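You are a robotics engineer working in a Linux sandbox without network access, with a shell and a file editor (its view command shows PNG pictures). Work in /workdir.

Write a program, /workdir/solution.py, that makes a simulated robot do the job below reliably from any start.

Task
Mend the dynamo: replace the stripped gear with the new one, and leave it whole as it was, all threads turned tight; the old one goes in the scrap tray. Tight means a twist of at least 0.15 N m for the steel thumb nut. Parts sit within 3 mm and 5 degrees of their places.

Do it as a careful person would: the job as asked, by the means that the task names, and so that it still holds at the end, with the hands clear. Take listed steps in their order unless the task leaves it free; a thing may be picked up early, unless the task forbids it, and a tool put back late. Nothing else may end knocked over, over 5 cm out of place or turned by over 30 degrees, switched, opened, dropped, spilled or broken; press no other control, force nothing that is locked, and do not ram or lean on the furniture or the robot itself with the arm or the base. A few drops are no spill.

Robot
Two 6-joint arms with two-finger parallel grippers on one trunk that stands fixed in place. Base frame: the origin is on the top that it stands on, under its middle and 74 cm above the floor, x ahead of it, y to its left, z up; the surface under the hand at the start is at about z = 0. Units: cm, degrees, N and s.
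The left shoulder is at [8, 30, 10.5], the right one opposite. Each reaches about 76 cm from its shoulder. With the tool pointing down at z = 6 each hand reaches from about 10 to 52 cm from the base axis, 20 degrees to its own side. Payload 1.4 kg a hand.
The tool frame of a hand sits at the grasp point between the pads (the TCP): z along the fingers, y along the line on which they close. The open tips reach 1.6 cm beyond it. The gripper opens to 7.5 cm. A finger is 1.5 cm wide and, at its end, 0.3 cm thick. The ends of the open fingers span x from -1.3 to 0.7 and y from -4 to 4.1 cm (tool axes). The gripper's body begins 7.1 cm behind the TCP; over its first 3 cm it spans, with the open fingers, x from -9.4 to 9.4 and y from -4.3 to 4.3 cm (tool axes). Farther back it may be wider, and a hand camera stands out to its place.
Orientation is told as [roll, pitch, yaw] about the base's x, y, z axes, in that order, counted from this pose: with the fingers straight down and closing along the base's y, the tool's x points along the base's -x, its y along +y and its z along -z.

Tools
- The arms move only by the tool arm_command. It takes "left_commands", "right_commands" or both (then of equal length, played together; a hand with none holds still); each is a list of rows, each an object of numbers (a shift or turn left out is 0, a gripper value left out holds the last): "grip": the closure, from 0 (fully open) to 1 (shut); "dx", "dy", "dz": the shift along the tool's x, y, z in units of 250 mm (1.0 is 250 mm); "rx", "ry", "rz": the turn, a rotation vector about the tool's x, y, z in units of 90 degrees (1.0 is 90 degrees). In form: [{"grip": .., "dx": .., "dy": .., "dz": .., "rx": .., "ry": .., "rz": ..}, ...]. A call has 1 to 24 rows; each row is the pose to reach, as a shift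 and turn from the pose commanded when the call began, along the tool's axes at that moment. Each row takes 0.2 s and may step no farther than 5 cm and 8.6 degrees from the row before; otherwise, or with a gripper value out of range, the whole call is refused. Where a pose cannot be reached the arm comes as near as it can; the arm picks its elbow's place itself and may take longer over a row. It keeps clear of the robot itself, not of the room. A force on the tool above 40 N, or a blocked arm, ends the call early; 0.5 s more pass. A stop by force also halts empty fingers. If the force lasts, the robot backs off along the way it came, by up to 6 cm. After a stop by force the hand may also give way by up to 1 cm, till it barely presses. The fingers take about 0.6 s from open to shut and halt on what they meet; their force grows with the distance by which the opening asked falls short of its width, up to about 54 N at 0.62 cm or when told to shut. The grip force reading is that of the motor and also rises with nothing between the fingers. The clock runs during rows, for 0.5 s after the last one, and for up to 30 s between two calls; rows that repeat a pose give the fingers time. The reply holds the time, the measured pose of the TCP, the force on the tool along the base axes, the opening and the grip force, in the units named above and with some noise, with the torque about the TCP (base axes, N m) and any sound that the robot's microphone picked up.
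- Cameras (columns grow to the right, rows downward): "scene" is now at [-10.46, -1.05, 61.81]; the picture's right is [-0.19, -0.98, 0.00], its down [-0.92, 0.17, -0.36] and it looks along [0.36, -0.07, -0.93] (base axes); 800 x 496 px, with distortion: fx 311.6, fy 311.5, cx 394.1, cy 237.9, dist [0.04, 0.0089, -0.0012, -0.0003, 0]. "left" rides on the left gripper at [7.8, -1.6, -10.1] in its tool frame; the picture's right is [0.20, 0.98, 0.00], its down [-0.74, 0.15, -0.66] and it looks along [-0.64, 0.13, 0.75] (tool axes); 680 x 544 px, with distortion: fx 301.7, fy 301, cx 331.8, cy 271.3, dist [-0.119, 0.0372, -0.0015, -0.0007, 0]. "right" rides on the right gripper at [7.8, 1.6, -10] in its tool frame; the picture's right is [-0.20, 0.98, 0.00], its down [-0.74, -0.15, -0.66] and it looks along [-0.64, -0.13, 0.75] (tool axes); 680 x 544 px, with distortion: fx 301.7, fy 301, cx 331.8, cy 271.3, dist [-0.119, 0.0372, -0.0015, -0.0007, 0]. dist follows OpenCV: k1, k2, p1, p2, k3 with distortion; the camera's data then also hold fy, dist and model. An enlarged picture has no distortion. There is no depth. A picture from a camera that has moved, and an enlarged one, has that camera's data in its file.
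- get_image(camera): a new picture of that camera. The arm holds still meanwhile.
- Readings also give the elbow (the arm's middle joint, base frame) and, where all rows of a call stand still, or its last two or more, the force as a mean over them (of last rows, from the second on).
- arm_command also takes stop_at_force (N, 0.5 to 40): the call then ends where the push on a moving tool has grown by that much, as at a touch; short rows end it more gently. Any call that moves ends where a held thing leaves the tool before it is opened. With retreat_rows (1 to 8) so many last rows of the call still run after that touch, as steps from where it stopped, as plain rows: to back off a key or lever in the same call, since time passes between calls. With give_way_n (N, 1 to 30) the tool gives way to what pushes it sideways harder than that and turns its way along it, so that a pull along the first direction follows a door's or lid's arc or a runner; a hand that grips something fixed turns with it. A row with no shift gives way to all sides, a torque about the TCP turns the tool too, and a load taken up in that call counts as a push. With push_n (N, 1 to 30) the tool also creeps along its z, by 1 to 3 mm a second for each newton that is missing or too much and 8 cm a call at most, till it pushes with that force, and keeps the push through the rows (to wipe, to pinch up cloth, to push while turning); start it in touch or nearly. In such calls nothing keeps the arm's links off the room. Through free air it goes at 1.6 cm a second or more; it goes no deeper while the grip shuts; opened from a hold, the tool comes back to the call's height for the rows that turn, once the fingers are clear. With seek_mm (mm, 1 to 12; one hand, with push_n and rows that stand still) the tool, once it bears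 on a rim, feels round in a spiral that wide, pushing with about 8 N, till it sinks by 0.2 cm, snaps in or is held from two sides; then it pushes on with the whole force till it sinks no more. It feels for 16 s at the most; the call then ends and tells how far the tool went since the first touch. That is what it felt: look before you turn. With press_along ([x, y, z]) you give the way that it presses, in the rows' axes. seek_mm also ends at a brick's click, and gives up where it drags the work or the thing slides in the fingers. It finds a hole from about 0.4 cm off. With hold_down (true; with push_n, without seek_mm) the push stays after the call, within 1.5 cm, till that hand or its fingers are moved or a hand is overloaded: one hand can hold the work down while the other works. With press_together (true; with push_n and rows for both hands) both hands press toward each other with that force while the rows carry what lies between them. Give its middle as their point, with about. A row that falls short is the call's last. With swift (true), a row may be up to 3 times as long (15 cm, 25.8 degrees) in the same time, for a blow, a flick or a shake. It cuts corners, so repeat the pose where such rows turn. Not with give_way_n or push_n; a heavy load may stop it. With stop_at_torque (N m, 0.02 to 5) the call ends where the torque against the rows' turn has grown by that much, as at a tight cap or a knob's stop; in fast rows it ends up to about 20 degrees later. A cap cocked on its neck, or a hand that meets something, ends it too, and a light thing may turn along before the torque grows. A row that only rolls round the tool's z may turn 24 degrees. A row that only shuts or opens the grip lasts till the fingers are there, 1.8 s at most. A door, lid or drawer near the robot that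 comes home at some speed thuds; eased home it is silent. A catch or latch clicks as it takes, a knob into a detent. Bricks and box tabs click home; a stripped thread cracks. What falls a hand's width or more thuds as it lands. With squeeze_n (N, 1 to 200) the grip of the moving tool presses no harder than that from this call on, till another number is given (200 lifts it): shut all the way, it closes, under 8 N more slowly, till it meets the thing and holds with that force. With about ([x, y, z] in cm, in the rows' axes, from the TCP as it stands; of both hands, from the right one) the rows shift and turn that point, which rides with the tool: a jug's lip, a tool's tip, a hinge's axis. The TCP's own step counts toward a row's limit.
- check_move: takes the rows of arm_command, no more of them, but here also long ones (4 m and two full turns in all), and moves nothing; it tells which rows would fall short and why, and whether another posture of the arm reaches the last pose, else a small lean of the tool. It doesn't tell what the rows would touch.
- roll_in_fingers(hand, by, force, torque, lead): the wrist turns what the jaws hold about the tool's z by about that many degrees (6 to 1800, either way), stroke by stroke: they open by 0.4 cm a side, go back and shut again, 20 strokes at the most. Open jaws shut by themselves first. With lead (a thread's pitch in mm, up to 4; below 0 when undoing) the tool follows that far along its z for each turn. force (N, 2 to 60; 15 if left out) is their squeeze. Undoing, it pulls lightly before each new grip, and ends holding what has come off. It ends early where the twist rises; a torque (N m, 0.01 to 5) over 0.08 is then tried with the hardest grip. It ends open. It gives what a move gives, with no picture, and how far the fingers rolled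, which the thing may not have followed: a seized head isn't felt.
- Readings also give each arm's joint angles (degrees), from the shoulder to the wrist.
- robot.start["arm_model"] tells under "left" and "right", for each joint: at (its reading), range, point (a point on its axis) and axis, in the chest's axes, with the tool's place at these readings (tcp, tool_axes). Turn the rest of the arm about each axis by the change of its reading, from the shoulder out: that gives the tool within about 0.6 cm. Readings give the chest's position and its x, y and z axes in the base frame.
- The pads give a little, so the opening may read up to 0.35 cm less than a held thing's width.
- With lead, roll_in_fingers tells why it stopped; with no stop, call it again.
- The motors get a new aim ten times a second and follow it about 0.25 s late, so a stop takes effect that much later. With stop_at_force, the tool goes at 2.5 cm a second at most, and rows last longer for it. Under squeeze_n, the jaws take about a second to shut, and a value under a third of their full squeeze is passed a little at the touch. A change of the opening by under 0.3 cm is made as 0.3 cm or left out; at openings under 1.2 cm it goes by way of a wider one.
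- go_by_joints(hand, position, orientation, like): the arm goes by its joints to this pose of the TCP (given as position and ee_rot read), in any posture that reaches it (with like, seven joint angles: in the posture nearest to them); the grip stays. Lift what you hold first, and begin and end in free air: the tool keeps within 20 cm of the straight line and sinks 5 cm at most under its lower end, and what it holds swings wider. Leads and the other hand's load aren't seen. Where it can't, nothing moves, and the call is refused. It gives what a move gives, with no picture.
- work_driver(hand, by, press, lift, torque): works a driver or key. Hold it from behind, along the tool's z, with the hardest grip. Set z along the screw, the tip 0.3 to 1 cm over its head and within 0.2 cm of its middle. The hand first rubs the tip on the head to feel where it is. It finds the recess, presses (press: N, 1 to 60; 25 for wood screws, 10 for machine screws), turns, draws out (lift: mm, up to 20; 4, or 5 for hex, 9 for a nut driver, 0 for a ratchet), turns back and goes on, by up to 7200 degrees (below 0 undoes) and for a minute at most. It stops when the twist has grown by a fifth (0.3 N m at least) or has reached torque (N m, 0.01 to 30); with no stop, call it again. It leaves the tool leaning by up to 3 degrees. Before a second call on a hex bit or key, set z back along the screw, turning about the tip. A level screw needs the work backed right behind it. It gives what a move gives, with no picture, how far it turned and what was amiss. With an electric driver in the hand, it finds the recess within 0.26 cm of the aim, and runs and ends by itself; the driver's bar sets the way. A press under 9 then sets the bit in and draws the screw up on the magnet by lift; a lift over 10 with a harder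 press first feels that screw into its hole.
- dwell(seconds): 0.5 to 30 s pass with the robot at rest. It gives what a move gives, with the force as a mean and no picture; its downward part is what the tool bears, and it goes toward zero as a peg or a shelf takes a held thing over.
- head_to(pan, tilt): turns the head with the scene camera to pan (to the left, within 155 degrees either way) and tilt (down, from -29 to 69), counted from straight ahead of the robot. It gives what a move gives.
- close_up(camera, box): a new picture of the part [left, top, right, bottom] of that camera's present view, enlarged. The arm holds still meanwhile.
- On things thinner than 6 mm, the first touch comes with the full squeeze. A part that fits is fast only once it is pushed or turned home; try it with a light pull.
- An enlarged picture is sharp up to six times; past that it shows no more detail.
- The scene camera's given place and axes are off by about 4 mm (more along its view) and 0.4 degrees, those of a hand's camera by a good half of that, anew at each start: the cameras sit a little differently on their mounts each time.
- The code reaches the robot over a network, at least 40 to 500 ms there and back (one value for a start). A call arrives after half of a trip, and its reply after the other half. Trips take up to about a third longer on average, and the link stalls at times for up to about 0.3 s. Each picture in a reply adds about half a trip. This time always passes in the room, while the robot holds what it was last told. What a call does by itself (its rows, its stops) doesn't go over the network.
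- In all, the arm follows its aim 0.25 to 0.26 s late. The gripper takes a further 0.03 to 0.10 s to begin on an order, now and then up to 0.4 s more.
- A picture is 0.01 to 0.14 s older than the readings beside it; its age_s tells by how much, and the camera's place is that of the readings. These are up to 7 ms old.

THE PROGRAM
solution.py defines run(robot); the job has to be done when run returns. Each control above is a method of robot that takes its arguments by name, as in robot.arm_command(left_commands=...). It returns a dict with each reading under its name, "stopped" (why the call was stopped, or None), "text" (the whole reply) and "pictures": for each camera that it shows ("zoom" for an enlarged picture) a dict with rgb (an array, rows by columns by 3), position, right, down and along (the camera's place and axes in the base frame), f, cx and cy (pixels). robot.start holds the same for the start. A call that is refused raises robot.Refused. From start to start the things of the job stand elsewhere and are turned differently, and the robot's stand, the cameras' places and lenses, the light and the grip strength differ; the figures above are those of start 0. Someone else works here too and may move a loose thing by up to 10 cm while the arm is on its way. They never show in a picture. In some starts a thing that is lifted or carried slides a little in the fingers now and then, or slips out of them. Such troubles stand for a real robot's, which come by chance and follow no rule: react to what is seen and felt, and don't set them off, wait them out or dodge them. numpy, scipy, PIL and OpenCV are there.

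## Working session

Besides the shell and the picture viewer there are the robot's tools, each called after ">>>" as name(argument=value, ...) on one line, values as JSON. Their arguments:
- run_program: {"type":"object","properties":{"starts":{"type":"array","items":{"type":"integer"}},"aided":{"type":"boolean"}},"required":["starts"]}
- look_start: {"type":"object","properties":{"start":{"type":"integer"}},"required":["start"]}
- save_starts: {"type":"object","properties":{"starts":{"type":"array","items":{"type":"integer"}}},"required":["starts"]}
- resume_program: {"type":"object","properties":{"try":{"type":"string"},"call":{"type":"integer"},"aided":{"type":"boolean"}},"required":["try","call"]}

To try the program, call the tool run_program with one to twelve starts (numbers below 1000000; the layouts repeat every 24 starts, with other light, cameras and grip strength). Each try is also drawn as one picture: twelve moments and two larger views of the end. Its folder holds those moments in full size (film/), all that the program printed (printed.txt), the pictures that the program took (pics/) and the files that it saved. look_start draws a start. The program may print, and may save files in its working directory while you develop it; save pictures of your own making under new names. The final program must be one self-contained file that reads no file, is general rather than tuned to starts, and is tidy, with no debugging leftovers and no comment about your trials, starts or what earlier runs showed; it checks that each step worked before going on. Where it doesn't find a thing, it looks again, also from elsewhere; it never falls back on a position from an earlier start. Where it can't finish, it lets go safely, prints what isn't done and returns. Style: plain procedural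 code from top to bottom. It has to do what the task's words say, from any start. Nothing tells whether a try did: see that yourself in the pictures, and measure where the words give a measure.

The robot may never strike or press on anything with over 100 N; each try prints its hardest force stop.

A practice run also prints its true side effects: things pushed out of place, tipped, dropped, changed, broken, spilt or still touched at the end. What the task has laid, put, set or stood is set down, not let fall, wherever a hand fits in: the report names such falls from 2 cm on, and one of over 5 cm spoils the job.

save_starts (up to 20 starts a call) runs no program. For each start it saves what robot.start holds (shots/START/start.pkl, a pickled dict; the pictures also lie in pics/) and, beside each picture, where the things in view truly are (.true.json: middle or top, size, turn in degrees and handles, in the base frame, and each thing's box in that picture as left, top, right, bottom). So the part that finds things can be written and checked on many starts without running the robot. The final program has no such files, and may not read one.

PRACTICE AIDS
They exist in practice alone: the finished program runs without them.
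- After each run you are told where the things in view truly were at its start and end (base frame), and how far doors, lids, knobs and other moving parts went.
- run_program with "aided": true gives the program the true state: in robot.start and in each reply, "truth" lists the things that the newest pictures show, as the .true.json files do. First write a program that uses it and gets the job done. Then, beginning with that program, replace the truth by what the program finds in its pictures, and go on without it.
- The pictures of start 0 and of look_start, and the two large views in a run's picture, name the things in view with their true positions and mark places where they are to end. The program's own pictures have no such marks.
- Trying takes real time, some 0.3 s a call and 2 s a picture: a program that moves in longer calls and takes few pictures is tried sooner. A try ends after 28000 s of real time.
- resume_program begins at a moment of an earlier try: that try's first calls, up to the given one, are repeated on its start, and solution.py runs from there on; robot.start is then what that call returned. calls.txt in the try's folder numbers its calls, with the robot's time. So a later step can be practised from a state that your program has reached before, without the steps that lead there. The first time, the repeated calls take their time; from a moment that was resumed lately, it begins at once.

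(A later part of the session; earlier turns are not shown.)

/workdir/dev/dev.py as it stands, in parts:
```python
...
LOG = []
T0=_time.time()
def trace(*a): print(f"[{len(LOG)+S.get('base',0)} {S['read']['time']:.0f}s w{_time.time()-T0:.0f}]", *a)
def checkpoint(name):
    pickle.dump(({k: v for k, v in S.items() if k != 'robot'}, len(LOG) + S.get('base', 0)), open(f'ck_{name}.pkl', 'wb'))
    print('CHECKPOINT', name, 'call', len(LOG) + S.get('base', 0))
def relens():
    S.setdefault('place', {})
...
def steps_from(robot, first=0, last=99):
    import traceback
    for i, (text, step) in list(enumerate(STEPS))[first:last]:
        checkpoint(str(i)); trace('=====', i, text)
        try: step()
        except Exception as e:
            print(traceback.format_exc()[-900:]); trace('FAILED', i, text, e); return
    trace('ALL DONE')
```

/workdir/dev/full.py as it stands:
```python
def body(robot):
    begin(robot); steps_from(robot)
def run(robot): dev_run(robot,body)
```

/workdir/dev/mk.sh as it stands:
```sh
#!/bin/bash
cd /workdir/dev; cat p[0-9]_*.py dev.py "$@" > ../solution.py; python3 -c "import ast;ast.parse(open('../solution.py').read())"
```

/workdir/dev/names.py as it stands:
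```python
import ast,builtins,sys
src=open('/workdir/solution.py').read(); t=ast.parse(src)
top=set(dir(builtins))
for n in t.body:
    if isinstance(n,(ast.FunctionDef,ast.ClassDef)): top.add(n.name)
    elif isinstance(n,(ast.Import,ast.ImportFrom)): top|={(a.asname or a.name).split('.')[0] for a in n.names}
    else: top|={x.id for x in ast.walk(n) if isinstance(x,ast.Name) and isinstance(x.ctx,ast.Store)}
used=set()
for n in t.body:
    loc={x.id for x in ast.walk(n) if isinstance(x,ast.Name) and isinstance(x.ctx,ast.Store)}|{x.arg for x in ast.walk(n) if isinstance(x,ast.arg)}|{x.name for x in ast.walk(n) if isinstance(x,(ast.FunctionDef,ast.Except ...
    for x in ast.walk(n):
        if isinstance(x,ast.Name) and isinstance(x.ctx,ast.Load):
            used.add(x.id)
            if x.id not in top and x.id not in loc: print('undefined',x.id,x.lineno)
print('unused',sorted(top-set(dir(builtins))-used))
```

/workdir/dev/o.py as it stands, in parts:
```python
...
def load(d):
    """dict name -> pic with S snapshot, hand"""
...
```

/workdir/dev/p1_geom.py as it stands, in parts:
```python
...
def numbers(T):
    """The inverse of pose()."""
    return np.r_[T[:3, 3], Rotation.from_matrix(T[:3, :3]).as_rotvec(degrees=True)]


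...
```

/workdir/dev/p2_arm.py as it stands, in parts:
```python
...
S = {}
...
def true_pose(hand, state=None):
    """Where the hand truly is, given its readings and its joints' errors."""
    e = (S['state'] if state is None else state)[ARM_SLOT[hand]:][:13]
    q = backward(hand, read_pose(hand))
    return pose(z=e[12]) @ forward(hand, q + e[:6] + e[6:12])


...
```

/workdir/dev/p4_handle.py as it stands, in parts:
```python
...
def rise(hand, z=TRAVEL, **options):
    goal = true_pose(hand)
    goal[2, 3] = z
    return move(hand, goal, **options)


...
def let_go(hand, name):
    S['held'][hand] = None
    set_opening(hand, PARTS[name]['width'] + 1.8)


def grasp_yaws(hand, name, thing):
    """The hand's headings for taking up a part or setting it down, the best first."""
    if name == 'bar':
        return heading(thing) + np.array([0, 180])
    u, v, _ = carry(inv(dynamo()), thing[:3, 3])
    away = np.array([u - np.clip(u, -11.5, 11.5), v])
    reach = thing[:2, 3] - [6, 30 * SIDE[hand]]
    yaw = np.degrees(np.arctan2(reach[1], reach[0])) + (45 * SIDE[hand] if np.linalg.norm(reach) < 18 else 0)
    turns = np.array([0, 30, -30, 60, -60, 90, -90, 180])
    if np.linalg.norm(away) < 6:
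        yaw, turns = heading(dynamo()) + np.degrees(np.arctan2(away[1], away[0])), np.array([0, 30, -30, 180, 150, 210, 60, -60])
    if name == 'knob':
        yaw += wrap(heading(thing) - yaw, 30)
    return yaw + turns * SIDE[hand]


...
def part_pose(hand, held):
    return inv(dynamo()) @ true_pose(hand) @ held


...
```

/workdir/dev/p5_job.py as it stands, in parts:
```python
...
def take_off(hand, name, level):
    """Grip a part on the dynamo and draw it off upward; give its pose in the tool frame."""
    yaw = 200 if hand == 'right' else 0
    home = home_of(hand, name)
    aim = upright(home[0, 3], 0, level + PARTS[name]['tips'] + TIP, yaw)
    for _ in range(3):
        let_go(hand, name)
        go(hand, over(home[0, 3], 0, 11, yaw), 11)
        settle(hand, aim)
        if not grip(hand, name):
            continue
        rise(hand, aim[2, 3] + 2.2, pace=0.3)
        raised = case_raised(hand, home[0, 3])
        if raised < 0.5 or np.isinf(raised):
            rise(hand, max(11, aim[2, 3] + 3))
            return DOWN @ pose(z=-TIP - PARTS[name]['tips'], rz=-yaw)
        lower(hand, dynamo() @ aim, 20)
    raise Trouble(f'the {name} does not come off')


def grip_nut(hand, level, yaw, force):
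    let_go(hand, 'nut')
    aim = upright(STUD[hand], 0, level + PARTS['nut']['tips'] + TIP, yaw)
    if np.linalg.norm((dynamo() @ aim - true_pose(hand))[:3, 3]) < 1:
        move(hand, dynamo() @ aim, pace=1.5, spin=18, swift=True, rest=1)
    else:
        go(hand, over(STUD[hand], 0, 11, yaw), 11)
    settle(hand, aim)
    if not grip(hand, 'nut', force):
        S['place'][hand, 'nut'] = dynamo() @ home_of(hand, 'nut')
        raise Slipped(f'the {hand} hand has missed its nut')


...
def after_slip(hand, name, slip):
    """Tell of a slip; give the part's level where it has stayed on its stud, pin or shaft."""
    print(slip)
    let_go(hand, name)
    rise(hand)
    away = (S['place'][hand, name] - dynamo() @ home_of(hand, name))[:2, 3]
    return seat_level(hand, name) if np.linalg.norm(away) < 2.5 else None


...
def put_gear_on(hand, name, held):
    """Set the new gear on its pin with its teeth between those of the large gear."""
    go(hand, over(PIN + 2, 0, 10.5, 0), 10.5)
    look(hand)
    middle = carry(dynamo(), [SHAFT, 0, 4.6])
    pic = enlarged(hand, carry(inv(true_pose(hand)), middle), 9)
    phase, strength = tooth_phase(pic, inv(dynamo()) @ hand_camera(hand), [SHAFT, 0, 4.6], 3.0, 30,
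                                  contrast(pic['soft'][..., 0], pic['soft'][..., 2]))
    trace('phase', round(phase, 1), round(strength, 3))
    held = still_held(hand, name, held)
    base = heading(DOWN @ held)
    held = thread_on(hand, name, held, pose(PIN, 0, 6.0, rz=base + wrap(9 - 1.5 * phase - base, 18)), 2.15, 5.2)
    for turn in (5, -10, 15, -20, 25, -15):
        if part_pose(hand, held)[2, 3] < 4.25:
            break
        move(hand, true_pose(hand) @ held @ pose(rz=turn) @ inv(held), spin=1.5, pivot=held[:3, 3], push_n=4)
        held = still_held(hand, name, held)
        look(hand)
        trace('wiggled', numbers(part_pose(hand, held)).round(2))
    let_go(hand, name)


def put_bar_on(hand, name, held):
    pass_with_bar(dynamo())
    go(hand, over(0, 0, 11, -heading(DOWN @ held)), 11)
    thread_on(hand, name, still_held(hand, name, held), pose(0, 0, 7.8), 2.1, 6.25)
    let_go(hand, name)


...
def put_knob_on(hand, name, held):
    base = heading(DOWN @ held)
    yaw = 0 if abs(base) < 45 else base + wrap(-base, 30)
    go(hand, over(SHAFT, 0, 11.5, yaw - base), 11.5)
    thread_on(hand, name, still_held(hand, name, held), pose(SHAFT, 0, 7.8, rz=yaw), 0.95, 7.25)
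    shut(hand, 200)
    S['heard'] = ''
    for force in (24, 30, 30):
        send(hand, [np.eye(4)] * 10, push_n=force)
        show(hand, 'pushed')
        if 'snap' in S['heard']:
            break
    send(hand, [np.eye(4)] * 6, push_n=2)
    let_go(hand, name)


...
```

>>> run_program(starts=[1,4,9,14], aided=true)

```text
start 1: the program ran to its end; ended at 74 s after 49 calls; force stops 0; side effects: dynamo wheel is still touched; picture: runs/023_start1/film.png
truly, at the start (base frame, cm): dynamo case middle [20.4, 4.7, 3.6], turned -101.0 degrees; large gear middle [21.1, 8.1, 5.7], turned -101.0 degrees; new gear middle [21.0, 31.0, 1.3], turned 90.0 degrees; cover bar middle [20.4, 4.7, 6.2], turned -101.0 degrees; steel thumb nut middle [22.2, 14.5, 7.2], turned -101.0 degrees; steel thumb nut middle [18.6, -5.2, 7.2], turned -101.0 degrees; hand knob middle [21.1, 8.1, 7.8], turned -101.0 degrees; stripped gear middle [20.3, 3.1, 4.9], turned -92.0 degrees; scrap tray inside top [21.9, -17.4, 0.4], turned -88.0 degrees; spares tray middle [21.0, 31.0, 0.6], turned -90.0 degrees; scrap tray middle [21.9, -17.4, 1.2], turned -88.0 degrees; orange t-shirt middle [28.9, 64.7, 3.1], its own corners (two of the hem, then the upper outer ends) [[32.1, 65.8, 0.9], [29.5, 66.5, 0.1], [23.1, 73.3, 0.1], [31.6, 54.7, 0.2]], the middle of its top edge [24.5, 63.0, 0.2], 21% lying open; dynamo leaflet middle [39.6, 11.8, 13.3], turned -89.0 degrees; tape measure middle [65.0, -43.0, 3.3], turned -70.0 degrees; magnifying glass middle [63.0, 66.0, 0.9], turned -65.0 degrees; offcut bin middle [62.0, -58.0, 6.3], turned -90.0 degrees
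truly, at the end (base frame, cm): dynamo case middle [20.4, 4.7, 3.6], turned -101.0 degrees; large gear middle [21.1, 8.1, 5.7], turned -101.0 degrees; new gear middle [21.0, 31.0, 1.3], turned 90.0 degrees; cover bar middle [20.4, 4.7, 6.2], turned -101.0 degrees; steel thumb nut middle [18.6, -5.2, 7.2], turned -101.0 degrees; hand knob middle [22.0, 15.1, 9.0], turned -163.0 degrees; stripped gear middle [20.3, 3.1, 4.9], turned -92.0 degrees; scrap tray inside top [21.9, -17.4, 0.4], turned -88.0 degrees; dynamo leaflet middle [39.6, 11.8, 13.3], turned -89.0 degrees; spares tray middle [21.0, 31.0, 0.6], turned -90.0 degrees; scrap tray middle [21.9, -17.4, 1.2], turned -88.0 degrees; tape measure middle [65.0, -43.0, 3.3], turned -70.0 degrees; offcut bin middle [62.0, -58.0, 6.3], turned -90.0 degrees
CHECKPOINT 0 call 0
[0 0s w0] ===== 0 finding the dynamo and the new gear
[0 0s w1] tray 0.79 [ 22.2 -18. ]
[11 19s w17] case left 8 surprise 1.6 [ 0.22  0.21  0.14 -0.21  0.15 -0.03]
[11 19s w17] spot new gear 0.96 0.74 [21.15 31.02  0.3   0.    0.    0.  ] [21.23 31.17  0.3   0.12 -0.01  0.34]
CHECKPOINT 1 call 11
[11 19s w17] ===== 1 taking the knob off
[13 22s w20] bare knob 0.99 [15.8 45.2  0.   0.   0.   0. ]
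[17 30s w26]   settle [-0.06  0.03  1.97  0.03 -0.26  0.15]
[19 32s w28]   settle [-0.01 -0.01  0.12  0.13  0.02 -0.35]
[20 34s w30]   grip knob 4.43 35.5
[21 36s w33] ODD left [21.4  7.8 10.9]  ['heard: pop'] w 4.43 F [0.7, 0.0, -1.7]
[22 36s w34] raised 117 [-3.5  -0.05  0.05]
[27 47s w45]   lower 0.62 [-0.5, -0.6, 0.1] True
[28 49s w46]   lower 0.61 [0.1, 0.7, 1.3] True
CHECKPOINT 2 call 29
[29 50s w47] ===== 2 taking the left nut off
[34 60s w58]   settle [-0.09 -0.02  2.84  0.21 -0.1   0.45]
[36 62s w62]   settle [-0.07  0.15  1.92 -0.   -0.48 -0.07]
[38 64s w66]   settle [-0.08  0.2   1.94 -0.47 -0.31 -0.47]
[40 66s w72]   settle [-0.07  0.31  1.95 -0.75 -0.28 -0.22]
[42 68s w76]   settle [-0.03  0.46  1.95 -1.04 -0.24 -0.05]
[44 69s w80]   settle [ 0.    0.52  1.94 -0.94 -0.52 -0.02]
[46 71s w84]   settle [ 0.04  0.44  1.95 -0.36 -0.11  0.06]
[48 73s w88]   settle [ 0.02  0.53  1.96 -0.48  0.39  0.39]
        ~~~~^^
  File "solution.py", line 1331, in left_nut_off
    remove('left', 'nut', park)
    ~~~~~~^^^^^^^^^^^^^^^^^^^^^
  File "solution.py", line 1149, in remove
    if put_away(hand, name, get_hold(hand, name, level)):
                            ~~~~~~~~^^^^^^^^^^^^^^^^^^^
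  File "solution.py", line 1141, in get_hold
    return undo_nut(hand, level) if name == 'nut' else take_off(hand, name, level)
           ~~~~~~~~^^^^^^^^^^^^^
  File "solution.py", line 1119, in undo_nut
    grip_nut(hand, level, first, 200 if stroke == 0 else None)
    ~~~~~~~~^^^^^^^^^^^^^^^^^^^^^^^^^^^^^^^^^^^^^^^^^^^^^^^^^^
  File "solution.py", line 1109, in grip_nut
    settle(hand, aim)
    ~~~~~~^^^^^^^^^^^
  File "solution.py", line 826, in settle
    raise Trouble(f'the {hand} hand does not get to its place on the dynamo')
<run_path>.Trouble: the left hand does not get to its place on the dynamo

[49 74s w91] FAILED 2 taking the left nut off the left hand does not get to its place on the dynamo

start 4: the program ran to its end; ended at 73 s after 48 calls; force stops 0; side effects: dynamo wheel is still touched; picture: runs/023_start4/film.png
truly, at the start (base frame, cm): dynamo case middle [18.5, 7.4, 3.6], turned -67.0 degrees; large gear middle [17.2, 10.6, 5.7], turned -67.0 degrees; new gear middle [21.0, 31.0, 1.3], turned 90.0 degrees; cover bar middle [18.5, 7.4, 6.2], turned -67.0 degrees; steel thumb nut middle [14.6, 16.6, 7.2], turned -67.0 degrees; steel thumb nut middle [22.4, -1.8, 7.2], turned -67.0 degrees; hand knob middle [17.2, 10.6, 7.8], turned -67.0 degrees; stripped gear middle [19.2, 6.0, 4.9], turned -58.0 degrees; scrap tray inside top [22.0, -17.1, 0.4], turned -95.0 degrees; spares tray middle [21.0, 31.0, 0.6], turned -90.0 degrees; dynamo leaflet middle [40.4, 9.6, 13.3], turned -91.0 degrees; scrap tray middle [22.0, -17.1, 1.2], turned -95.0 degrees; tape measure middle [65.0, -43.0, 3.3], turned -70.0 degrees; orange t-shirt middle [28.9, 64.7, 3.1], its own corners (two of the hem, then the upper outer ends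) [[32.1, 65.8, 0.9], [29.5, 66.5, 0.1], [23.1, 73.3, 0.1], [31.6, 54.7, 0.2]], the middle of its top edge [24.5, 63.0, 0.2], 21% lying open; offcut bin middle [62.0, -58.0, 6.3], turned -90.0 degrees
truly, at the end (base frame, cm): dynamo case middle [18.5, 7.4, 3.6], turned -67.0 degrees; large gear middle [17.2, 10.6, 5.7], turned -67.0 degrees; small gear middle [20.3, 3.2, 4.9], turned -67.0 degrees; new gear middle [21.0, 31.0, 1.3], turned 90.0 degrees; cover bar middle [18.5, 7.4, 6.2], turned -67.0 degrees; steel thumb nut middle [14.6, 16.6, 7.2], turned -67.0 degrees; steel thumb nut middle [22.4, -1.8, 7.2], turned -67.0 degrees; hand knob middle [14.6, 16.6, 9.7], turned 176.0 degrees; stripped gear middle [19.2, 6.0, 4.9], turned -58.0 degrees; scrap tray inside top [22.0, -17.1, 0.4], turned -95.0 degrees; spares tray middle [21.0, 31.0, 0.6], turned -90.0 degrees; scrap tray middle [22.0, -17.1, 1.2], turned -95.0 degrees; dynamo leaflet middle [40.4, 9.6, 13.3], turned -91.0 degrees; tape measure middle [65.0, -43.0, 3.3], turned -70.0 degrees; offcut bin middle [62.0, -58.0, 6.3], turned -90.0 degrees
CHECKPOINT 0 call 0
[0 0s w0] ===== 0 finding the dynamo and the new gear
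[0 0s w1] tray 0.8 [ 21.6 -17.4]
[11 16s w15] case left 0 surprise 0.0 [0. 0. 0. 0. 0. 0.]
[11 16s w15] spot new gear 0.97 0.74 [19.68 30.88  0.3   0.    0.    0.  ] [19.8  31.09  0.3   0.05  0.03  0.04]
CHECKPOINT 1 call 11
[11 16s w15] ===== 1 taking the knob off
[13 19s w19] bare knob 0.99 [15.8 45.2  0.   0.   0.   0. ]
[16 25s w25]   settle [ 0.13 -0.27  2.21 -0.13  0.01  0.35]
[18 28s w27] case left 113 surprise 3.5 [-0.11  0.09  0.   -0.32 -0.13  0.1 ]
[18 28s w27]   settle [ 0.01 -0.11 -0.02 -0.16 -0.22  0.  ]
[19 30s w29]   grip knob 4.42 37.1
[20 33s w32] ODD left [16.4 10.3 11. ]  ['heard: pop'] w 4.42 F [-0.3, 1.4, -1.9]
[21 33s w33] raised 110 [-3.51  0.   -0.03]
[26 44s w44]   lower 0.19 [0.1, -1.2, 1.0] True
CHECKPOINT 2 call 27
[27 45s w45] ===== 2 taking the left nut off
[32 56s w59]   settle [ 0.04  0.35  2.57 -0.48  0.16 -0.04]
[34 59s w63]   settle [-0.05  0.21  1.66 -0.66 -0.06 -0.17]
[36 60s w67]   settle [-0.06  0.28  1.64 -0.4  -0.26 -0.18]
[38 62s w72]   settle [-0.    0.3   1.62 -0.46 -0.39  0.  ]
[40 64s w76]   settle [ 0.03  0.33  1.61 -0.1  -0.13  0.15]
[42 66s w81]   settle [ 0.08  0.48  1.54 -0.65  0.23  0.04]
[44 68s w85]   settle [ 0.1   0.58  1.44 -0.53  0.04  0.15]
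[46 70s w89]   settle [ 0.13  0.71  1.42 -0.98  0.21  0.32]
        ~~~~^^
  File "solution.py", line 1331, in left_nut_off
    remove('left', 'nut', park)
    ~~~~~~^^^^^^^^^^^^^^^^^^^^^
  File "solution.py", line 1149, in remove
    if put_away(hand, name, get_hold(hand, name, level)):
                            ~~~~~~~~^^^^^^^^^^^^^^^^^^^
  File "solution.py", line 1141, in get_hold
    return undo_nut(hand, level) if name == 'nut' else take_off(hand, name, level)
           ~~~~~~~~^^^^^^^^^^^^^
  File "solution.py", line 1119, in undo_nut
    grip_nut(hand, level, first, 200 if stroke == 0 else None)
    ~~~~~~~~^^^^^^^^^^^^^^^^^^^^^^^^^^^^^^^^^^^^^^^^^^^^^^^^^^
  File "solution.py", line 1109, in grip_nut
    settle(hand, aim)
    ~~~~~~^^^^^^^^^^^
  File "solution.py", line 826, in settle
    raise Trouble(f'the {hand} hand does not get to its place on the dynamo')
<run_path>.Trouble: the left hand does not get to its place on the dynamo

[48 72s w92] FAILED 2 taking the left nut off the left hand does not get to its place on the dynamo

start 9: the program ran to its end; ended at 67 s after 49 calls; force stops 0; side effects: dynamo wheel is still touched; picture: runs/023_start9/film.png
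truly, at the start (base frame, cm): dynamo case middle [19.2, 5.2, 3.6], turned -110.0 degrees; large gear middle [20.4, 8.5, 5.7], turned -110.0 degrees; new gear middle [21.0, 31.0, 1.3], turned 90.0 degrees; cover bar middle [19.2, 5.2, 6.2], turned -110.0 degrees; steel thumb nut middle [22.6, 14.6, 7.2], turned -110.0 degrees; steel thumb nut middle [15.8, -4.2, 7.2], turned -110.0 degrees; hand knob middle [20.4, 8.5, 7.8], turned -110.0 degrees; stripped gear middle [18.8, 3.8, 4.9], turned -101.0 degrees; scrap tray inside top [21.9, -22.3, 0.4], turned -85.0 degrees; spares tray middle [21.0, 31.0, 0.6], turned -90.0 degrees; scrap tray middle [21.9, -22.3, 1.2], turned -85.0 degrees; dynamo leaflet middle [40.0, 7.0, 13.3], turned -90.0 degrees; tape measure middle [65.0, -43.0, 3.3], turned -70.0 degrees; orange t-shirt middle [28.9, 64.7, 3.1], its own corners (two of the hem, then the upper outer ends) [[32.1, 65.8, 0.9], [29.5, 66.5, 0.1], [23.1, 73.3, 0.1], [31.6, 54.7, 0.2]], the middle of its top edge [24.5, 63.0, 0.2], 21% lying open; offcut bin middle [62.0, -58.0, 6.3], turned -90.0 degrees
truly, at the end (base frame, cm): dynamo case middle [19.2, 5.2, 3.6], turned -110.0 degrees; large gear middle [20.4, 8.5, 5.7], turned -110.0 degrees; new gear middle [21.0, 31.0, 1.3], turned 90.0 degrees; cover bar middle [19.2, 5.2, 6.2], turned -110.0 degrees; steel thumb nut middle [22.6, 14.6, 7.2], turned -110.0 degrees; steel thumb nut middle [15.8, -4.2, 7.2], turned -110.0 degrees; hand knob middle [22.4, 15.3, 9.0], turned -167.0 degrees; stripped gear middle [18.8, 3.8, 4.9], turned -101.0 degrees; scrap tray inside top [21.9, -22.3, 0.4], turned -85.0 degrees; spares tray middle [21.0, 31.0, 0.6], turned -90.0 degrees; dynamo leaflet middle [40.0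, 7.0, 13.3], turned -90.0 degrees; scrap tray middle [21.9, -22.3, 1.2], turned -85.0 degrees; tape measure middle [65.0, -43.0, 3.3], turned -70.0 degrees; offcut bin middle [62.0, -58.0, 6.3], turned -90.0 degrees
CHECKPOINT 0 call 0
[0 0s w0] ===== 0 finding the dynamo and the new gear
[0 0s w1] tray 0.79 [ 22.5 -22.8]
[11 16s w16] case left 0 surprise 0.0 [-0.  0.  0.  0.  0.  0.]
[11 16s w16] spot new gear 0.95 0.76 [19.83 31.61  0.3   0.    0.    0.  ] [20.05 31.77  0.3   0.08 -0.01  0.46]
CHECKPOINT 1 call 11
[11 16s w16] ===== 1 taking the knob off
[13 19s w20] bare knob 0.99 [15.8 45.2  0.   0.   0.   0. ]
[17 27s w28]   settle [-0.06 -0.03  2.06 -0.1  -0.11  0.03]
[19 29s w30]   settle [-0.11  0.01  0.06 -0.14 -0.11 -0.1 ]
[20 31s w32]   grip knob 4.44 36.3
[21 33s w34] ODD left [19.7  8.4 10.8]  ['heard: pop'] w 4.44 F [-0.9, 0.1, -2.0]
[22 33s w35] raised 121 [-3.54 -0.02 -0.  ]
[27 44s w46]   lower 0.77 [-0.2, 0.1, 1.7] True
[28 45s w47]   lower 0.77 [0.2, 0.2, 2.2] True
CHECKPOINT 2 call 29
[29 46s w49] ===== 2 taking the left nut off
[34 56s w59]   settle [-0.01 -0.07  2.51  0.11  0.07  0.01]
[36 58s w62]   settle [-0.07  0.03  1.9  -0.36 -0.23 -0.19]
[38 59s w66]   settle [-0.05  0.13  1.88 -0.57 -0.16 -0.12]
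[40 60s w69]   settle [-0.02  0.21  1.87 -0.47 -0.15 -0.04]
[42 62s w73]   settle [-0.01  0.35  1.87 -0.5   0.12 -0.06]
[44 63s w77]   settle [-0.02  0.48  1.85 -0.56  0.03  0.03]
[46 64s w81]   settle [-0.    0.61  1.85 -0.81 -0.09  0.23]
[48 66s w84]   settle [-0.01  0.78  1.84 -0.9  -0.35  0.24]
        ~~~~^^
  File "solution.py", line 1331, in left_nut_off
    remove('left', 'nut', park)
    ~~~~~~^^^^^^^^^^^^^^^^^^^^^
  File "solution.py", line 1149, in remove
    if put_away(hand, name, get_hold(hand, name, level)):
                            ~~~~~~~~^^^^^^^^^^^^^^^^^^^
  File "solution.py", line 1141, in get_hold
    return undo_nut(hand, level) if name == 'nut' else take_off(hand, name, level)
           ~~~~~~~~^^^^^^^^^^^^^
  File "solution.py", line 1119, in undo_nut
    grip_nut(hand, level, first, 200 if stroke == 0 else None)
    ~~~~~~~~^^^^^^^^^^^^^^^^^^^^^^^^^^^^^^^^^^^^^^^^^^^^^^^^^^
  File "solution.py", line 1109, in grip_nut
    settle(hand, aim)
    ~~~~~~^^^^^^^^^^^
  File "solution.py", line 826, in settle
    raise Trouble(f'the {hand} hand does not get to its place on the dynamo')
<run_path>.Trouble: the left hand does not get to its place on the dynamo

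[49 67s w86] FAILED 2 taking the left nut off the left hand does not get to its place on the dynamo

start 14: the program ran to its end; ended at 72 s after 50 calls; force stops 0; side effects: dynamo wheel is still touched; picture: runs/023_start14/film.png
truly, at the start (base frame, cm): dynamo case middle [22.9, 10.3, 3.6], turned -90.0 degrees; large gear middle [22.9, 13.8, 5.7], turned -90.0 degrees; new gear middle [21.0, 31.0, 1.3], turned 90.0 degrees; cover bar middle [22.9, 10.3, 6.2], turned -90.0 degrees; steel thumb nut middle [22.9, 20.3, 7.2], turned -90.0 degrees; steel thumb nut middle [23.0, 0.3, 7.2], turned -90.0 degrees; hand knob middle [22.9, 13.8, 7.8], turned -90.0 degrees; stripped gear middle [23.1, 8.8, 4.9], turned -81.0 degrees; scrap tray inside top [20.2, -11.8, 0.4], turned -166.0 degrees; spares tray middle [21.0, 31.0, 0.6], turned -90.0 degrees; dynamo leaflet middle [40.6, 6.9, 13.3], turned -89.0 degrees; scrap tray middle [20.2, -11.8, 1.2], turned -166.0 degrees; tape measure middle [65.0, -43.0, 3.3], turned -70.0 degrees; orange t-shirt middle [28.9, 64.7, 3.1], its own corners (two of the hem, then the upper outer ends) [[32.1, 65.8, 0.9], [29.5, 66.5, 0.1], [23.1, 73.3, 0.1], [31.6, 54.7, 0.2]], the middle of its top edge [24.5, 63.0, 0.2], 21% lying open; offcut bin middle [62.0, -58.0, 6.3], turned -90.0 degrees
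truly, at the end (base frame, cm): dynamo case middle [22.9, 10.3, 3.6], turned -90.0 degrees; large gear middle [23.0, 13.8, 5.7], turned -90.0 degrees; small gear middle [23.0, 5.7, 4.9], turned -90.0 degrees; new gear middle [21.0, 31.0, 1.3], turned 90.0 degrees; cover bar middle [22.9, 10.3, 6.2], turned -90.0 degrees; steel thumb nut middle [22.9, 20.3, 7.2], turned -90.0 degrees; steel thumb nut middle [23.0, 0.3, 7.2], turned -90.0 degrees; hand knob middle [22.7, 20.2, 9.0], turned -160.0 degrees; stripped gear middle [23.1, 8.8, 4.9], turned -81.0 degrees; scrap tray inside top [20.2, -11.8, 0.4], turned -166.0 degrees; spares tray middle [21.0, 31.0, 0.6], turned -90.0 degrees; dynamo leaflet middle [40.6, 6.9, 13.3], turned -89.0 degrees; scrap tray middle [20.2, -11.8, 1.2], turned -166.0 degrees; tape measure middle [65.0, -43.0, 3.3], turned -70.0 degrees; offcut bin middle [62.0, -58.0, 6.3], turned -90.0 degrees
CHECKPOINT 0 call 0
[0 0s w0] ===== 0 finding the dynamo and the new gear
[0 0s w1] tray 0.8 [ 19.8 -12. ]
[11 16s w17] case left 39 surprise 3.2 [ 0.44  0.33  0.29 -0.53  0.11  0.03]
[11 16s w17] spot new gear 0.95 0.77 [19.39 31.32  0.3   0.    0.    0.  ] [19.56 31.42  0.3   0.12 -0.01 -0.04]
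CHECKPOINT 1 call 11
[11 16s w17] ===== 1 taking the knob off
[13 19s w20] bare knob 0.99 [15.8 45.2  0.   0.   0.   0. ]
[17 27s w26]   settle [-0.1  -0.23  2.19 -0.05 -0.24 -0.22]
[19 29s w28]   settle [-0.03 -0.12  0.03 -0.24 -0.34 -0.31]
[21 32s w31]   grip knob 4.42 39.3
[22 34s w34] ODD left [21.2 13.1 11. ]  ['heard: pop'] w 4.42 F [0.5, -0.1, -2.1]
[23 34s w35] raised 121 [-3.48  0.02  0.01]
[28 46s w45]   lower 0.54 [-1.1, -1.3, 0.5] True
[29 47s w46]   lower 0.54 [0.0, 1.0, 1.0] True
CHECKPOINT 2 call 30
[30 48s w47] ===== 2 taking the left nut off
[35 58s w59]   settle [-0.01 -0.2   2.57  0.11  0.08 -0.41]
[37 60s w63]   settle [ 0.02 -0.11  1.78  0.23  0.15 -0.58]
[39 62s w66]   settle [ 0.01 -0.09  1.61  0.29  0.18 -0.54]
[41 64s w69]   settle [-0.05 -0.05  1.46  0.07 -0.01 -0.22]
[43 65s w72]   settle [-0.09  0.04  1.41 -0.44 -0.38  0.22]
[45 67s w75]   settle [-0.09  0.08  1.23 -0.39 -0.48  0.23]
[47 68s w79]   settle [-0.04  0.11  1.15 -0.3   0.02  0.14]
[49 70s w82]   settle [-0.08  0.06  0.95 -0.14 -0.06  0.15]
        ~~~~^^
  File "solution.py", line 1331, in left_nut_off
    remove('left', 'nut', park)
    ~~~~~~^^^^^^^^^^^^^^^^^^^^^
  File "solution.py", line 1149, in remove
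    if put_away(hand, name, get_hold(hand, name, level)):
                            ~~~~~~~~^^^^^^^^^^^^^^^^^^^
  File "solution.py", line 1141, in get_hold
    return undo_nut(hand, level) if name == 'nut' else take_off(hand, name, level)
           ~~~~~~~~^^^^^^^^^^^^^
  File "solution.py", line 1119, in undo_nut
    grip_nut(hand, level, first, 200 if stroke == 0 else None)
    ~~~~~~~~^^^^^^^^^^^^^^^^^^^^^^^^^^^^^^^^^^^^^^^^^^^^^^^^^^
  File "solution.py", line 1109, in grip_nut
    settle(hand, aim)
    ~~~~~~^^^^^^^^^^^
  File "solution.py", line 826, in settle
    raise Trouble(f'the {hand} hand does not get to its place on the dynamo')
<run_path>.Trouble: the left hand does not get to its place on the dynamo

[50 72s w83] FAILED 2 taking the left nut off the left hand does not get to its place on the dynamo
```

```bash
cd /workdir/dev; cat > lg.py <<'E'
import pickle,sys,numpy as np
d=sys.argv[1]; a,b=int(sys.argv[2]),int(sys.argv[3]); names=sys.argv[4:]
L=pickle.load(open(f'/workdir/runs/{d}/log.pkl','rb'))
base=next((e['S'].get('base',0) for _,_,e in L if e.get('S')),0)
for i,(k,kw,e) in enumerate(L):
    if not a<=i+base<=b: continue
    h='right' if 'right_commands' in kw or kw.get('camera')=='right' else 'left'
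    rows=kw.get(h+'_commands',[]); o={x:y for x,y in kw.items() if 'commands' not in x}
    last={x:round(y*(25 if x[0]=='d' else 90 if x[0]=='r' else 1),2) for x,y in rows[-1].items() if abs(y)>2e-3} if rows else ''
    t=[(x['name'],x.get('centre'),x.get('yaw'),x.get('tilt')) for x in e.get('truth',[]) if any(n in x['name'] for n in names)] if e['pics'] else ''
    if k=='arm_command': print(i+base,h[0],len(rows),last,o,'->',e[h+'_position'],e[h+'_ee_rot'][2],'F',e[h+'_force'],'w',e[h+'_grip_width'],e[h+'_finger_force'],(e['stopped'] or '')[:60],e.get('heard') or '')
    else: print(i+base,k,o,e.get('text','')[:100] if k=='check_move' else '',t)
E
python3 lg.py 023_start1 22 35 knob
```

```text
22 get_image {'camera': 'left'}  [('hand knob', [21.1, 8.0, 9.6], -100.0, 1)]
23 l 1 {'dz': -0.97} {} -> [21.41, 8.18, 12.08] -101.0 F [1.7, -3.4, 0.7] w 4.43 35.6  
24 check_move {} every row is in reach 
25 l 22 {'dx': 35.04, 'dy': -12.94, 'dz': 0.27, 'rx': 1.24, 'ry': 0.55, 'rz': -160.82} {} -> [15.29, 45.03, 12.12] 60.0 F [-2.0, -2.4, -2.1] w 4.43 35.2  
26 l 4 {'dx': -0.23, 'dy': -0.14, 'dz': 8.54, 'rz': 0.23} {} -> [15.38, 45.11, 3.69] 60.0 F [-0.5, -0.1, 1.0] w 4.43 35.9  
27 l 12 {'dz': 1.77, 'rx': -0.19, 'ry': 0.44, 'rz': 0.23} {'stop_at_force': 6} -> [15.5, 45.16, 2.55] 59.4 F [-0.5, -0.6, 0.1] w 4.43 36.2 stopped in row 10 (left hand): the force on the tool changed 
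28 l 5 {'dx': 0.05, 'dz': 0.63, 'rx': 0.32, 'rz': -0.37} {'stop_at_force': 6} -> [15.47, 45.2, 2.54] 59.6 F [0.1, 0.7, 1.3] w 4.43 35.4 stopped in row 3 (left hand): the force on the tool changed  
29 l 1 {'grip': 0.17} {'squeeze_n': 200} -> [15.55, 45.14, 2.53] 59.5 F [0.0, -0.8, -1.0] w 6.23 0.0  
30 l 1 {'grip': 0.43} {'squeeze_n': 200} -> [15.54, 45.15, 2.53] 59.5 F [-0.8, -0.9, -1.0] w 4.47 14.1  
31 l 4 {'dx': 0.22, 'dy': 0.06, 'dz': -8.66} {} -> [15.43, 45.25, 11.1] 59.7 F [1.0, -0.3, -2.1] w 4.47 14.0  
32 l 24 {'dx': 18.2, 'dy': -17.19, 'dz': 0.13, 'rx': -2.16, 'rz': 179.55} {} -> [21.04, 20.68, 11.17] -119.8 F [-1.0, 1.6, -2.3] w 4.46 14.1  
33 l 7 {'dx': -4.52, 'dy': 4.26, 'rz': 44.96} {} -> [22.55, 14.68, 11.26] -164.5 F [-0.8, 1.4, -1.5] w 4.46 14.3  
34 get_image {'camera': 'left'}  [('hand knob', [22.3, 14.5, 9.9], -163.0, 1)]
35 l 6 {'dx': -0.08, 'dz': 2.83, 'rx': 0.21, 'rz': 0.45} {'stop_at_force': 15} -> [22.53, 14.88, 10.32] -164.7 F [-2.9, 0.7, 0.0] w 4.47 13.9 stopped in row 4 (left hand): the force on the tool changed  
```

```bash
cd /workdir/dev; python3 - <<'E'
s=open('p4_handle.py').read()
s=s.replace('''def grasp_yaws(''','''def leave(hand, name):
    """Let go and lift the open fingers clear."""
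    let_go(hand, name)
    rise(hand, max(11, true_pose(hand)[2, 3]))


def grasp_yaws(''')
s=s.replace('''    let_go(hand, name)
    S['place'][hand, name] = place''','''    leave(hand, name)
    S['place'][hand, name] = place''')
open('p4_handle.py','w').write(s)
s=open('p5_job.py').read()
s=s.replace('''    print(slip)
    let_go(hand, name)
    rise(hand)
''','''    print(slip)
    leave(hand, name)
''')
s=s.replace('''        trace('wiggled', numbers(part_pose(hand, held)).round(2))
    let_go(hand, name)''','''        trace('wiggled', numbers(part_pose(hand, held)).round(2))
    leave(hand, name)''')
s=s.replace('''2.1, 6.25)
    let_go(hand, name)''','''2.1, 6.25)
    leave(hand, name)''')
s=s.replace('''            let_go(hand, 'nut')
            return''','''            leave(hand, 'nut')
            return''')
s=s.replace('''push_n=2)
    let_go(hand, name)''','''push_n=2)
    leave(hand, name)''')
open('p5_job.py','w').write(s)
s=open('dev.py').read()
s=s.replace('''def trace(*a): print(f"[{len(LOG)+S.get('base',0)} {S['read']['time']:.0f}s w{_time.time()-T0:.0f}]", *a)''',
'''def trace(*a):
    with open('trace.txt', 'a') as f: print(f"[{len(LOG)+S.get('base',0)} {S['read']['time']:.0f}s w{_time.time()-T0:.0f}]", *a, file=f)''')
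s=s.replace("    print('CHECKPOINT', name, 'call', len(LOG) + S.get('base', 0))\n","")
s=s.replace("print(traceback.format_exc()[-900:]); trace('FAILED', i, text, e); return","trace(traceback.format_exc()[-900:]); trace('FAILED', i, text, e); print('FAILED', i, text, e); return")
s=s.replace("    trace('ALL DONE')","    trace('ALL DONE'); print('ALL DONE')")
open('dev.py','w').write(s)
E
./mk.sh full.py; python3 names.py
```

```text
undefined DBG 640
unused ['on_plane', 'os', 'restore', 'restore_log', 'run', 'truth', 'zoom_at']
```

>>> run_program(starts=[1,4,9,14], aided=true)

```text
start 1: the program ran to its end; ended at 973 s after 549 calls; force stops 0; side effects: none; picture: runs/024_start1/film.png
truly, at the start (base frame, cm): dynamo case middle [20.4, 4.7, 3.6], turned -101.0 degrees; large gear middle [21.1, 8.1, 5.7], turned -101.0 degrees; new gear middle [21.0, 31.0, 1.3], turned 90.0 degrees; cover bar middle [20.4, 4.7, 6.2], turned -101.0 degrees; steel thumb nut middle [22.2, 14.5, 7.2], turned -101.0 degrees; steel thumb nut middle [18.6, -5.2, 7.2], turned -101.0 degrees; hand knob middle [21.1, 8.1, 7.8], turned -101.0 degrees; stripped gear middle [20.3, 3.1, 4.9], turned -92.0 degrees; scrap tray inside top [21.9, -17.4, 0.4], turned -88.0 degrees; spares tray middle [21.0, 31.0, 0.6], turned -90.0 degrees; scrap tray middle [21.9, -17.4, 1.2], turned -88.0 degrees; orange t-shirt middle [28.9, 64.7, 3.1], its own corners (two of the hem, then the upper outer ends) [[32.1, 65.8, 0.9], [29.5, 66.5, 0.1], [23.1, 73.3, 0.1], [31.6, 54.7, 0.2]], the middle of its top edge [24.5, 63.0, 0.2], 21% lying open; dynamo leaflet middle [39.6, 11.8, 13.3], turned -89.0 degrees; tape measure middle [65.0, -43.0, 3.3], turned -70.0 degrees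; magnifying glass middle [63.0, 66.0, 0.9], turned -65.0 degrees; offcut bin middle [62.0, -58.0, 6.3], turned -90.0 degrees
truly, at the end (base frame, cm): dynamo case middle [20.4, 4.8, 3.6], turned -97.0 degrees; large gear middle [20.9, 8.3, 5.7], turned -98.0 degrees; new gear middle [20.2, 3.3, 4.9], turned -52.0 degrees; cover bar middle [20.4, 4.8, 6.2], turned -97.0 degrees; steel thumb nut middle [21.7, 14.7, 7.2], turned -108.0 degrees; steel thumb nut middle [19.1, -5.1, 7.2], turned 117.0 degrees; hand knob middle [20.9, 8.3, 7.8], turned -97.0 degrees; stripped gear middle [21.7, -17.8, 1.3], turned -154.0 degrees; scrap tray inside top [21.9, -17.4, 0.4], turned -88.0 degrees; spares tray middle [21.0, 31.0, 0.6], turned -90.0 degrees; scrap tray middle [21.9, -17.4, 1.2], turned -88.0 degrees; dynamo leaflet middle [39.6, 11.8, 13.3], turned -89.0 degrees; orange t-shirt middle [28.9, 64.7, 3.1], its own corners (two of the hem, then the upper outer ends) [[32.1, 65.8, 0.9], [29.5, 66.5, 0.1], [23.1, 73.3, 0.1], [31.6, 54.7, 0.2]], the middle of its top edge [24.5, 63.0, 0.2], 21% lying open
ALL DONE

start 4: the program ran to its end; ended at 1053 s after 591 calls; force stops 0; side effects: none; picture: runs/024_start4/film.png
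truly, at the start (base frame, cm): dynamo case middle [18.5, 7.4, 3.6], turned -67.0 degrees; large gear middle [17.2, 10.6, 5.7], turned -67.0 degrees; new gear middle [21.0, 31.0, 1.3], turned 90.0 degrees; cover bar middle [18.5, 7.4, 6.2], turned -67.0 degrees; steel thumb nut middle [14.6, 16.6, 7.2], turned -67.0 degrees; steel thumb nut middle [22.4, -1.8, 7.2], turned -67.0 degrees; hand knob middle [17.2, 10.6, 7.8], turned -67.0 degrees; stripped gear middle [19.2, 6.0, 4.9], turned -58.0 degrees; scrap tray inside top [22.0, -17.1, 0.4], turned -95.0 degrees; spares tray middle [21.0, 31.0, 0.6], turned -90.0 degrees; dynamo leaflet middle [40.4, 9.6, 13.3], turned -91.0 degrees; scrap tray middle [22.0, -17.1, 1.2], turned -95.0 degrees; tape measure middle [65.0, -43.0, 3.3], turned -70.0 degrees; orange t-shirt middle [28.9, 64.7, 3.1], its own corners (two of the hem, then the upper outer ends) [[32.1, 65.8, 0.9], [29.5, 66.5, 0.1], [23.1, 73.3, 0.1], [31.6, 54.7, 0.2]], the middle of its top edge [24.5, 63.0, 0.2], 21% lying open; offcut bin middle [62.0, -58.0, 6.3], turned -90.0 degrees
truly, at the end (base frame, cm): dynamo case middle [17.6, 7.5, 3.6], turned -66.0 degrees; large gear middle [16.1, 10.7, 5.7], turned -66.0 degrees; new gear middle [18.2, 6.1, 4.9], turned -20.0 degrees; cover bar middle [17.6, 7.6, 6.2], turned -66.0 degrees; steel thumb nut middle [13.5, 16.6, 7.2], turned 17.0 degrees; steel thumb nut middle [21.7, -1.6, 7.2], turned -20.0 degrees; hand knob middle [16.1, 10.7, 7.8], turned -65.0 degrees; stripped gear middle [21.7, -17.8, 1.3], turned -151.0 degrees; scrap tray inside top [22.0, -17.1, 0.4], turned -95.0 degrees; spares tray middle [21.0, 31.0, 0.6], turned -90.0 degrees; scrap tray middle [22.0, -17.1, 1.2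], turned -95.0 degrees; dynamo leaflet middle [40.4, 9.6, 13.3], turned -91.0 degrees; orange t-shirt middle [28.9, 64.7, 3.1], its own corners (two of the hem, then the upper outer ends) [[32.1, 65.8, 0.9], [29.5, 66.5, 0.1], [23.1, 73.3, 0.1], [31.6, 54.7, 0.2]], the middle of its top edge [24.5, 63.0, 0.2], 21% lying open
ALL DONE

start 9: the program ran to its end; ended at 909 s after 552 calls; force stops 0; side effects: none; picture: runs/024_start9/film.png
truly, at the start (base frame, cm): dynamo case middle [19.2, 5.2, 3.6], turned -110.0 degrees; large gear middle [20.4, 8.5, 5.7], turned -110.0 degrees; new gear middle [21.0, 31.0, 1.3], turned 90.0 degrees; cover bar middle [19.2, 5.2, 6.2], turned -110.0 degrees; steel thumb nut middle [22.6, 14.6, 7.2], turned -110.0 degrees; steel thumb nut middle [15.8, -4.2, 7.2], turned -110.0 degrees; hand knob middle [20.4, 8.5, 7.8], turned -110.0 degrees; stripped gear middle [18.8, 3.8, 4.9], turned -101.0 degrees; scrap tray inside top [21.9, -22.3, 0.4], turned -85.0 degrees; spares tray middle [21.0, 31.0, 0.6], turned -90.0 degrees; scrap tray middle [21.9, -22.3, 1.2], turned -85.0 degrees; dynamo leaflet middle [40.0, 7.0, 13.3], turned -90.0 degrees; tape measure middle [65.0, -43.0, 3.3], turned -70.0 degrees; orange t-shirt middle [28.9, 64.7, 3.1], its own corners (two of the hem, then the upper outer ends) [[32.1, 65.8, 0.9], [29.5, 66.5, 0.1], [23.1, 73.3, 0.1], [31.6, 54.7, 0.2]], the middle of its top edge [24.5, 63.0, 0.2], 21% lying open; offcut bin middle [62.0, -58.0, 6.3], turned -90.0 degrees
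truly, at the end (base frame, cm): dynamo case middle [19.3, 5.3, 3.6], turned -109.0 degrees; large gear middle [20.5, 8.6, 5.7], turned -109.0 degrees; new gear middle [18.8, 3.8, 4.9], turned -64.0 degrees; cover bar middle [19.3, 5.2, 6.2], turned -109.0 degrees; steel thumb nut middle [22.6, 14.7, 7.2], turned -120.0 degrees; steel thumb nut middle [16.0, -4.2, 7.2], turned 114.0 degrees; hand knob middle [20.5, 8.6, 7.8], turned -109.0 degrees; stripped gear middle [21.6, -22.8, 1.3], turned 151.0 degrees; scrap tray inside top [21.9, -22.3, 0.4], turned -85.0 degrees; spares tray middle [21.0, 31.0, 0.6], turned -90.0 degrees; scrap tray middle [21.9, -22.3, 1.2], turned -85.0 degrees; dynamo leaflet middle [40.0, 7.0, 13.3], turned -90.0 degrees; orange t-shirt middle [28.9, 64.7, 3.1], its own corners (two of the hem, then the upper outer ends) [[32.1, 65.8, 0.9], [29.5, 66.5, 0.1], [23.1, 73.3, 0.1], [31.6, 54.7, 0.2]], the middle of its top edge [24.5, 63.0, 0.2], 21% lying open
ALL DONE

start 14: the program ran to its end; ended at 967 s after 577 calls; force stops 0; side effects: none; picture: runs/024_start14/film.png
truly, at the start (base frame, cm): dynamo case middle [22.9, 10.3, 3.6], turned -90.0 degrees; large gear middle [22.9, 13.8, 5.7], turned -90.0 degrees; new gear middle [21.0, 31.0, 1.3], turned 90.0 degrees; cover bar middle [22.9, 10.3, 6.2], turned -90.0 degrees; steel thumb nut middle [22.9, 20.3, 7.2], turned -90.0 degrees; steel thumb nut middle [23.0, 0.3, 7.2], turned -90.0 degrees; hand knob middle [22.9, 13.8, 7.8], turned -90.0 degrees; stripped gear middle [23.1, 8.8, 4.9], turned -81.0 degrees; scrap tray inside top [20.2, -11.8, 0.4], turned -166.0 degrees; spares tray middle [21.0, 31.0, 0.6], turned -90.0 degrees; dynamo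 leaflet middle [40.6, 6.9, 13.3], turned -89.0 degrees; scrap tray middle [20.2, -11.8, 1.2], turned -166.0 degrees; tape measure middle [65.0, -43.0, 3.3], turned -70.0 degrees; orange t-shirt middle [28.9, 64.7, 3.1], its own corners (two of the hem, then the upper outer ends) [[32.1, 65.8, 0.9], [29.5, 66.5, 0.1], [23.1, 73.3, 0.1], [31.6, 54.7, 0.2]], the middle of its top edge [24.5, 63.0, 0.2], 21% lying open; offcut bin middle [62.0, -58.0, 6.3], turned -90.0 degrees
truly, at the end (base frame, cm): dynamo case middle [22.6, 10.6, 3.6], turned -88.0 degrees; large gear middle [22.5, 14.1, 5.7], turned -88.0 degrees; new gear middle [22.7, 9.1, 4.9], turned -44.0 degrees; cover bar middle [22.6, 10.7, 6.2], turned -88.0 degrees; steel thumb nut middle [22.3, 20.6, 7.2], turned -49.0 degrees; steel thumb nut middle [22.9, 0.6, 7.2], turned 95.0 degrees; hand knob middle [22.5, 14.1, 7.8], turned -148.0 degrees; stripped gear middle [19.8, -12.2, 1.3], turned -138.0 degrees; scrap tray inside top [20.2, -11.8, 0.4], turned -166.0 degrees; spares tray middle [21.0, 31.0, 0.6], turned -90.0 degrees; scrap tray middle [20.2, -11.8, 1.2], turned -166.0 degrees; dynamo leaflet middle [40.6, 6.9, 13.3], turned -89.0 degrees; orange t-shirt middle [28.9, 64.7, 3.1], its own corners (two of the hem, then the upper outer ends) [[32.1, 65.8, 0.9], [29.5, 66.5, 0.1], [23.1, 73.3, 0.1], [31.6, 54.7, 0.2]], the middle of its top edge [24.5, 63.0, 0.2], 21% lying open
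ALL DONE
```

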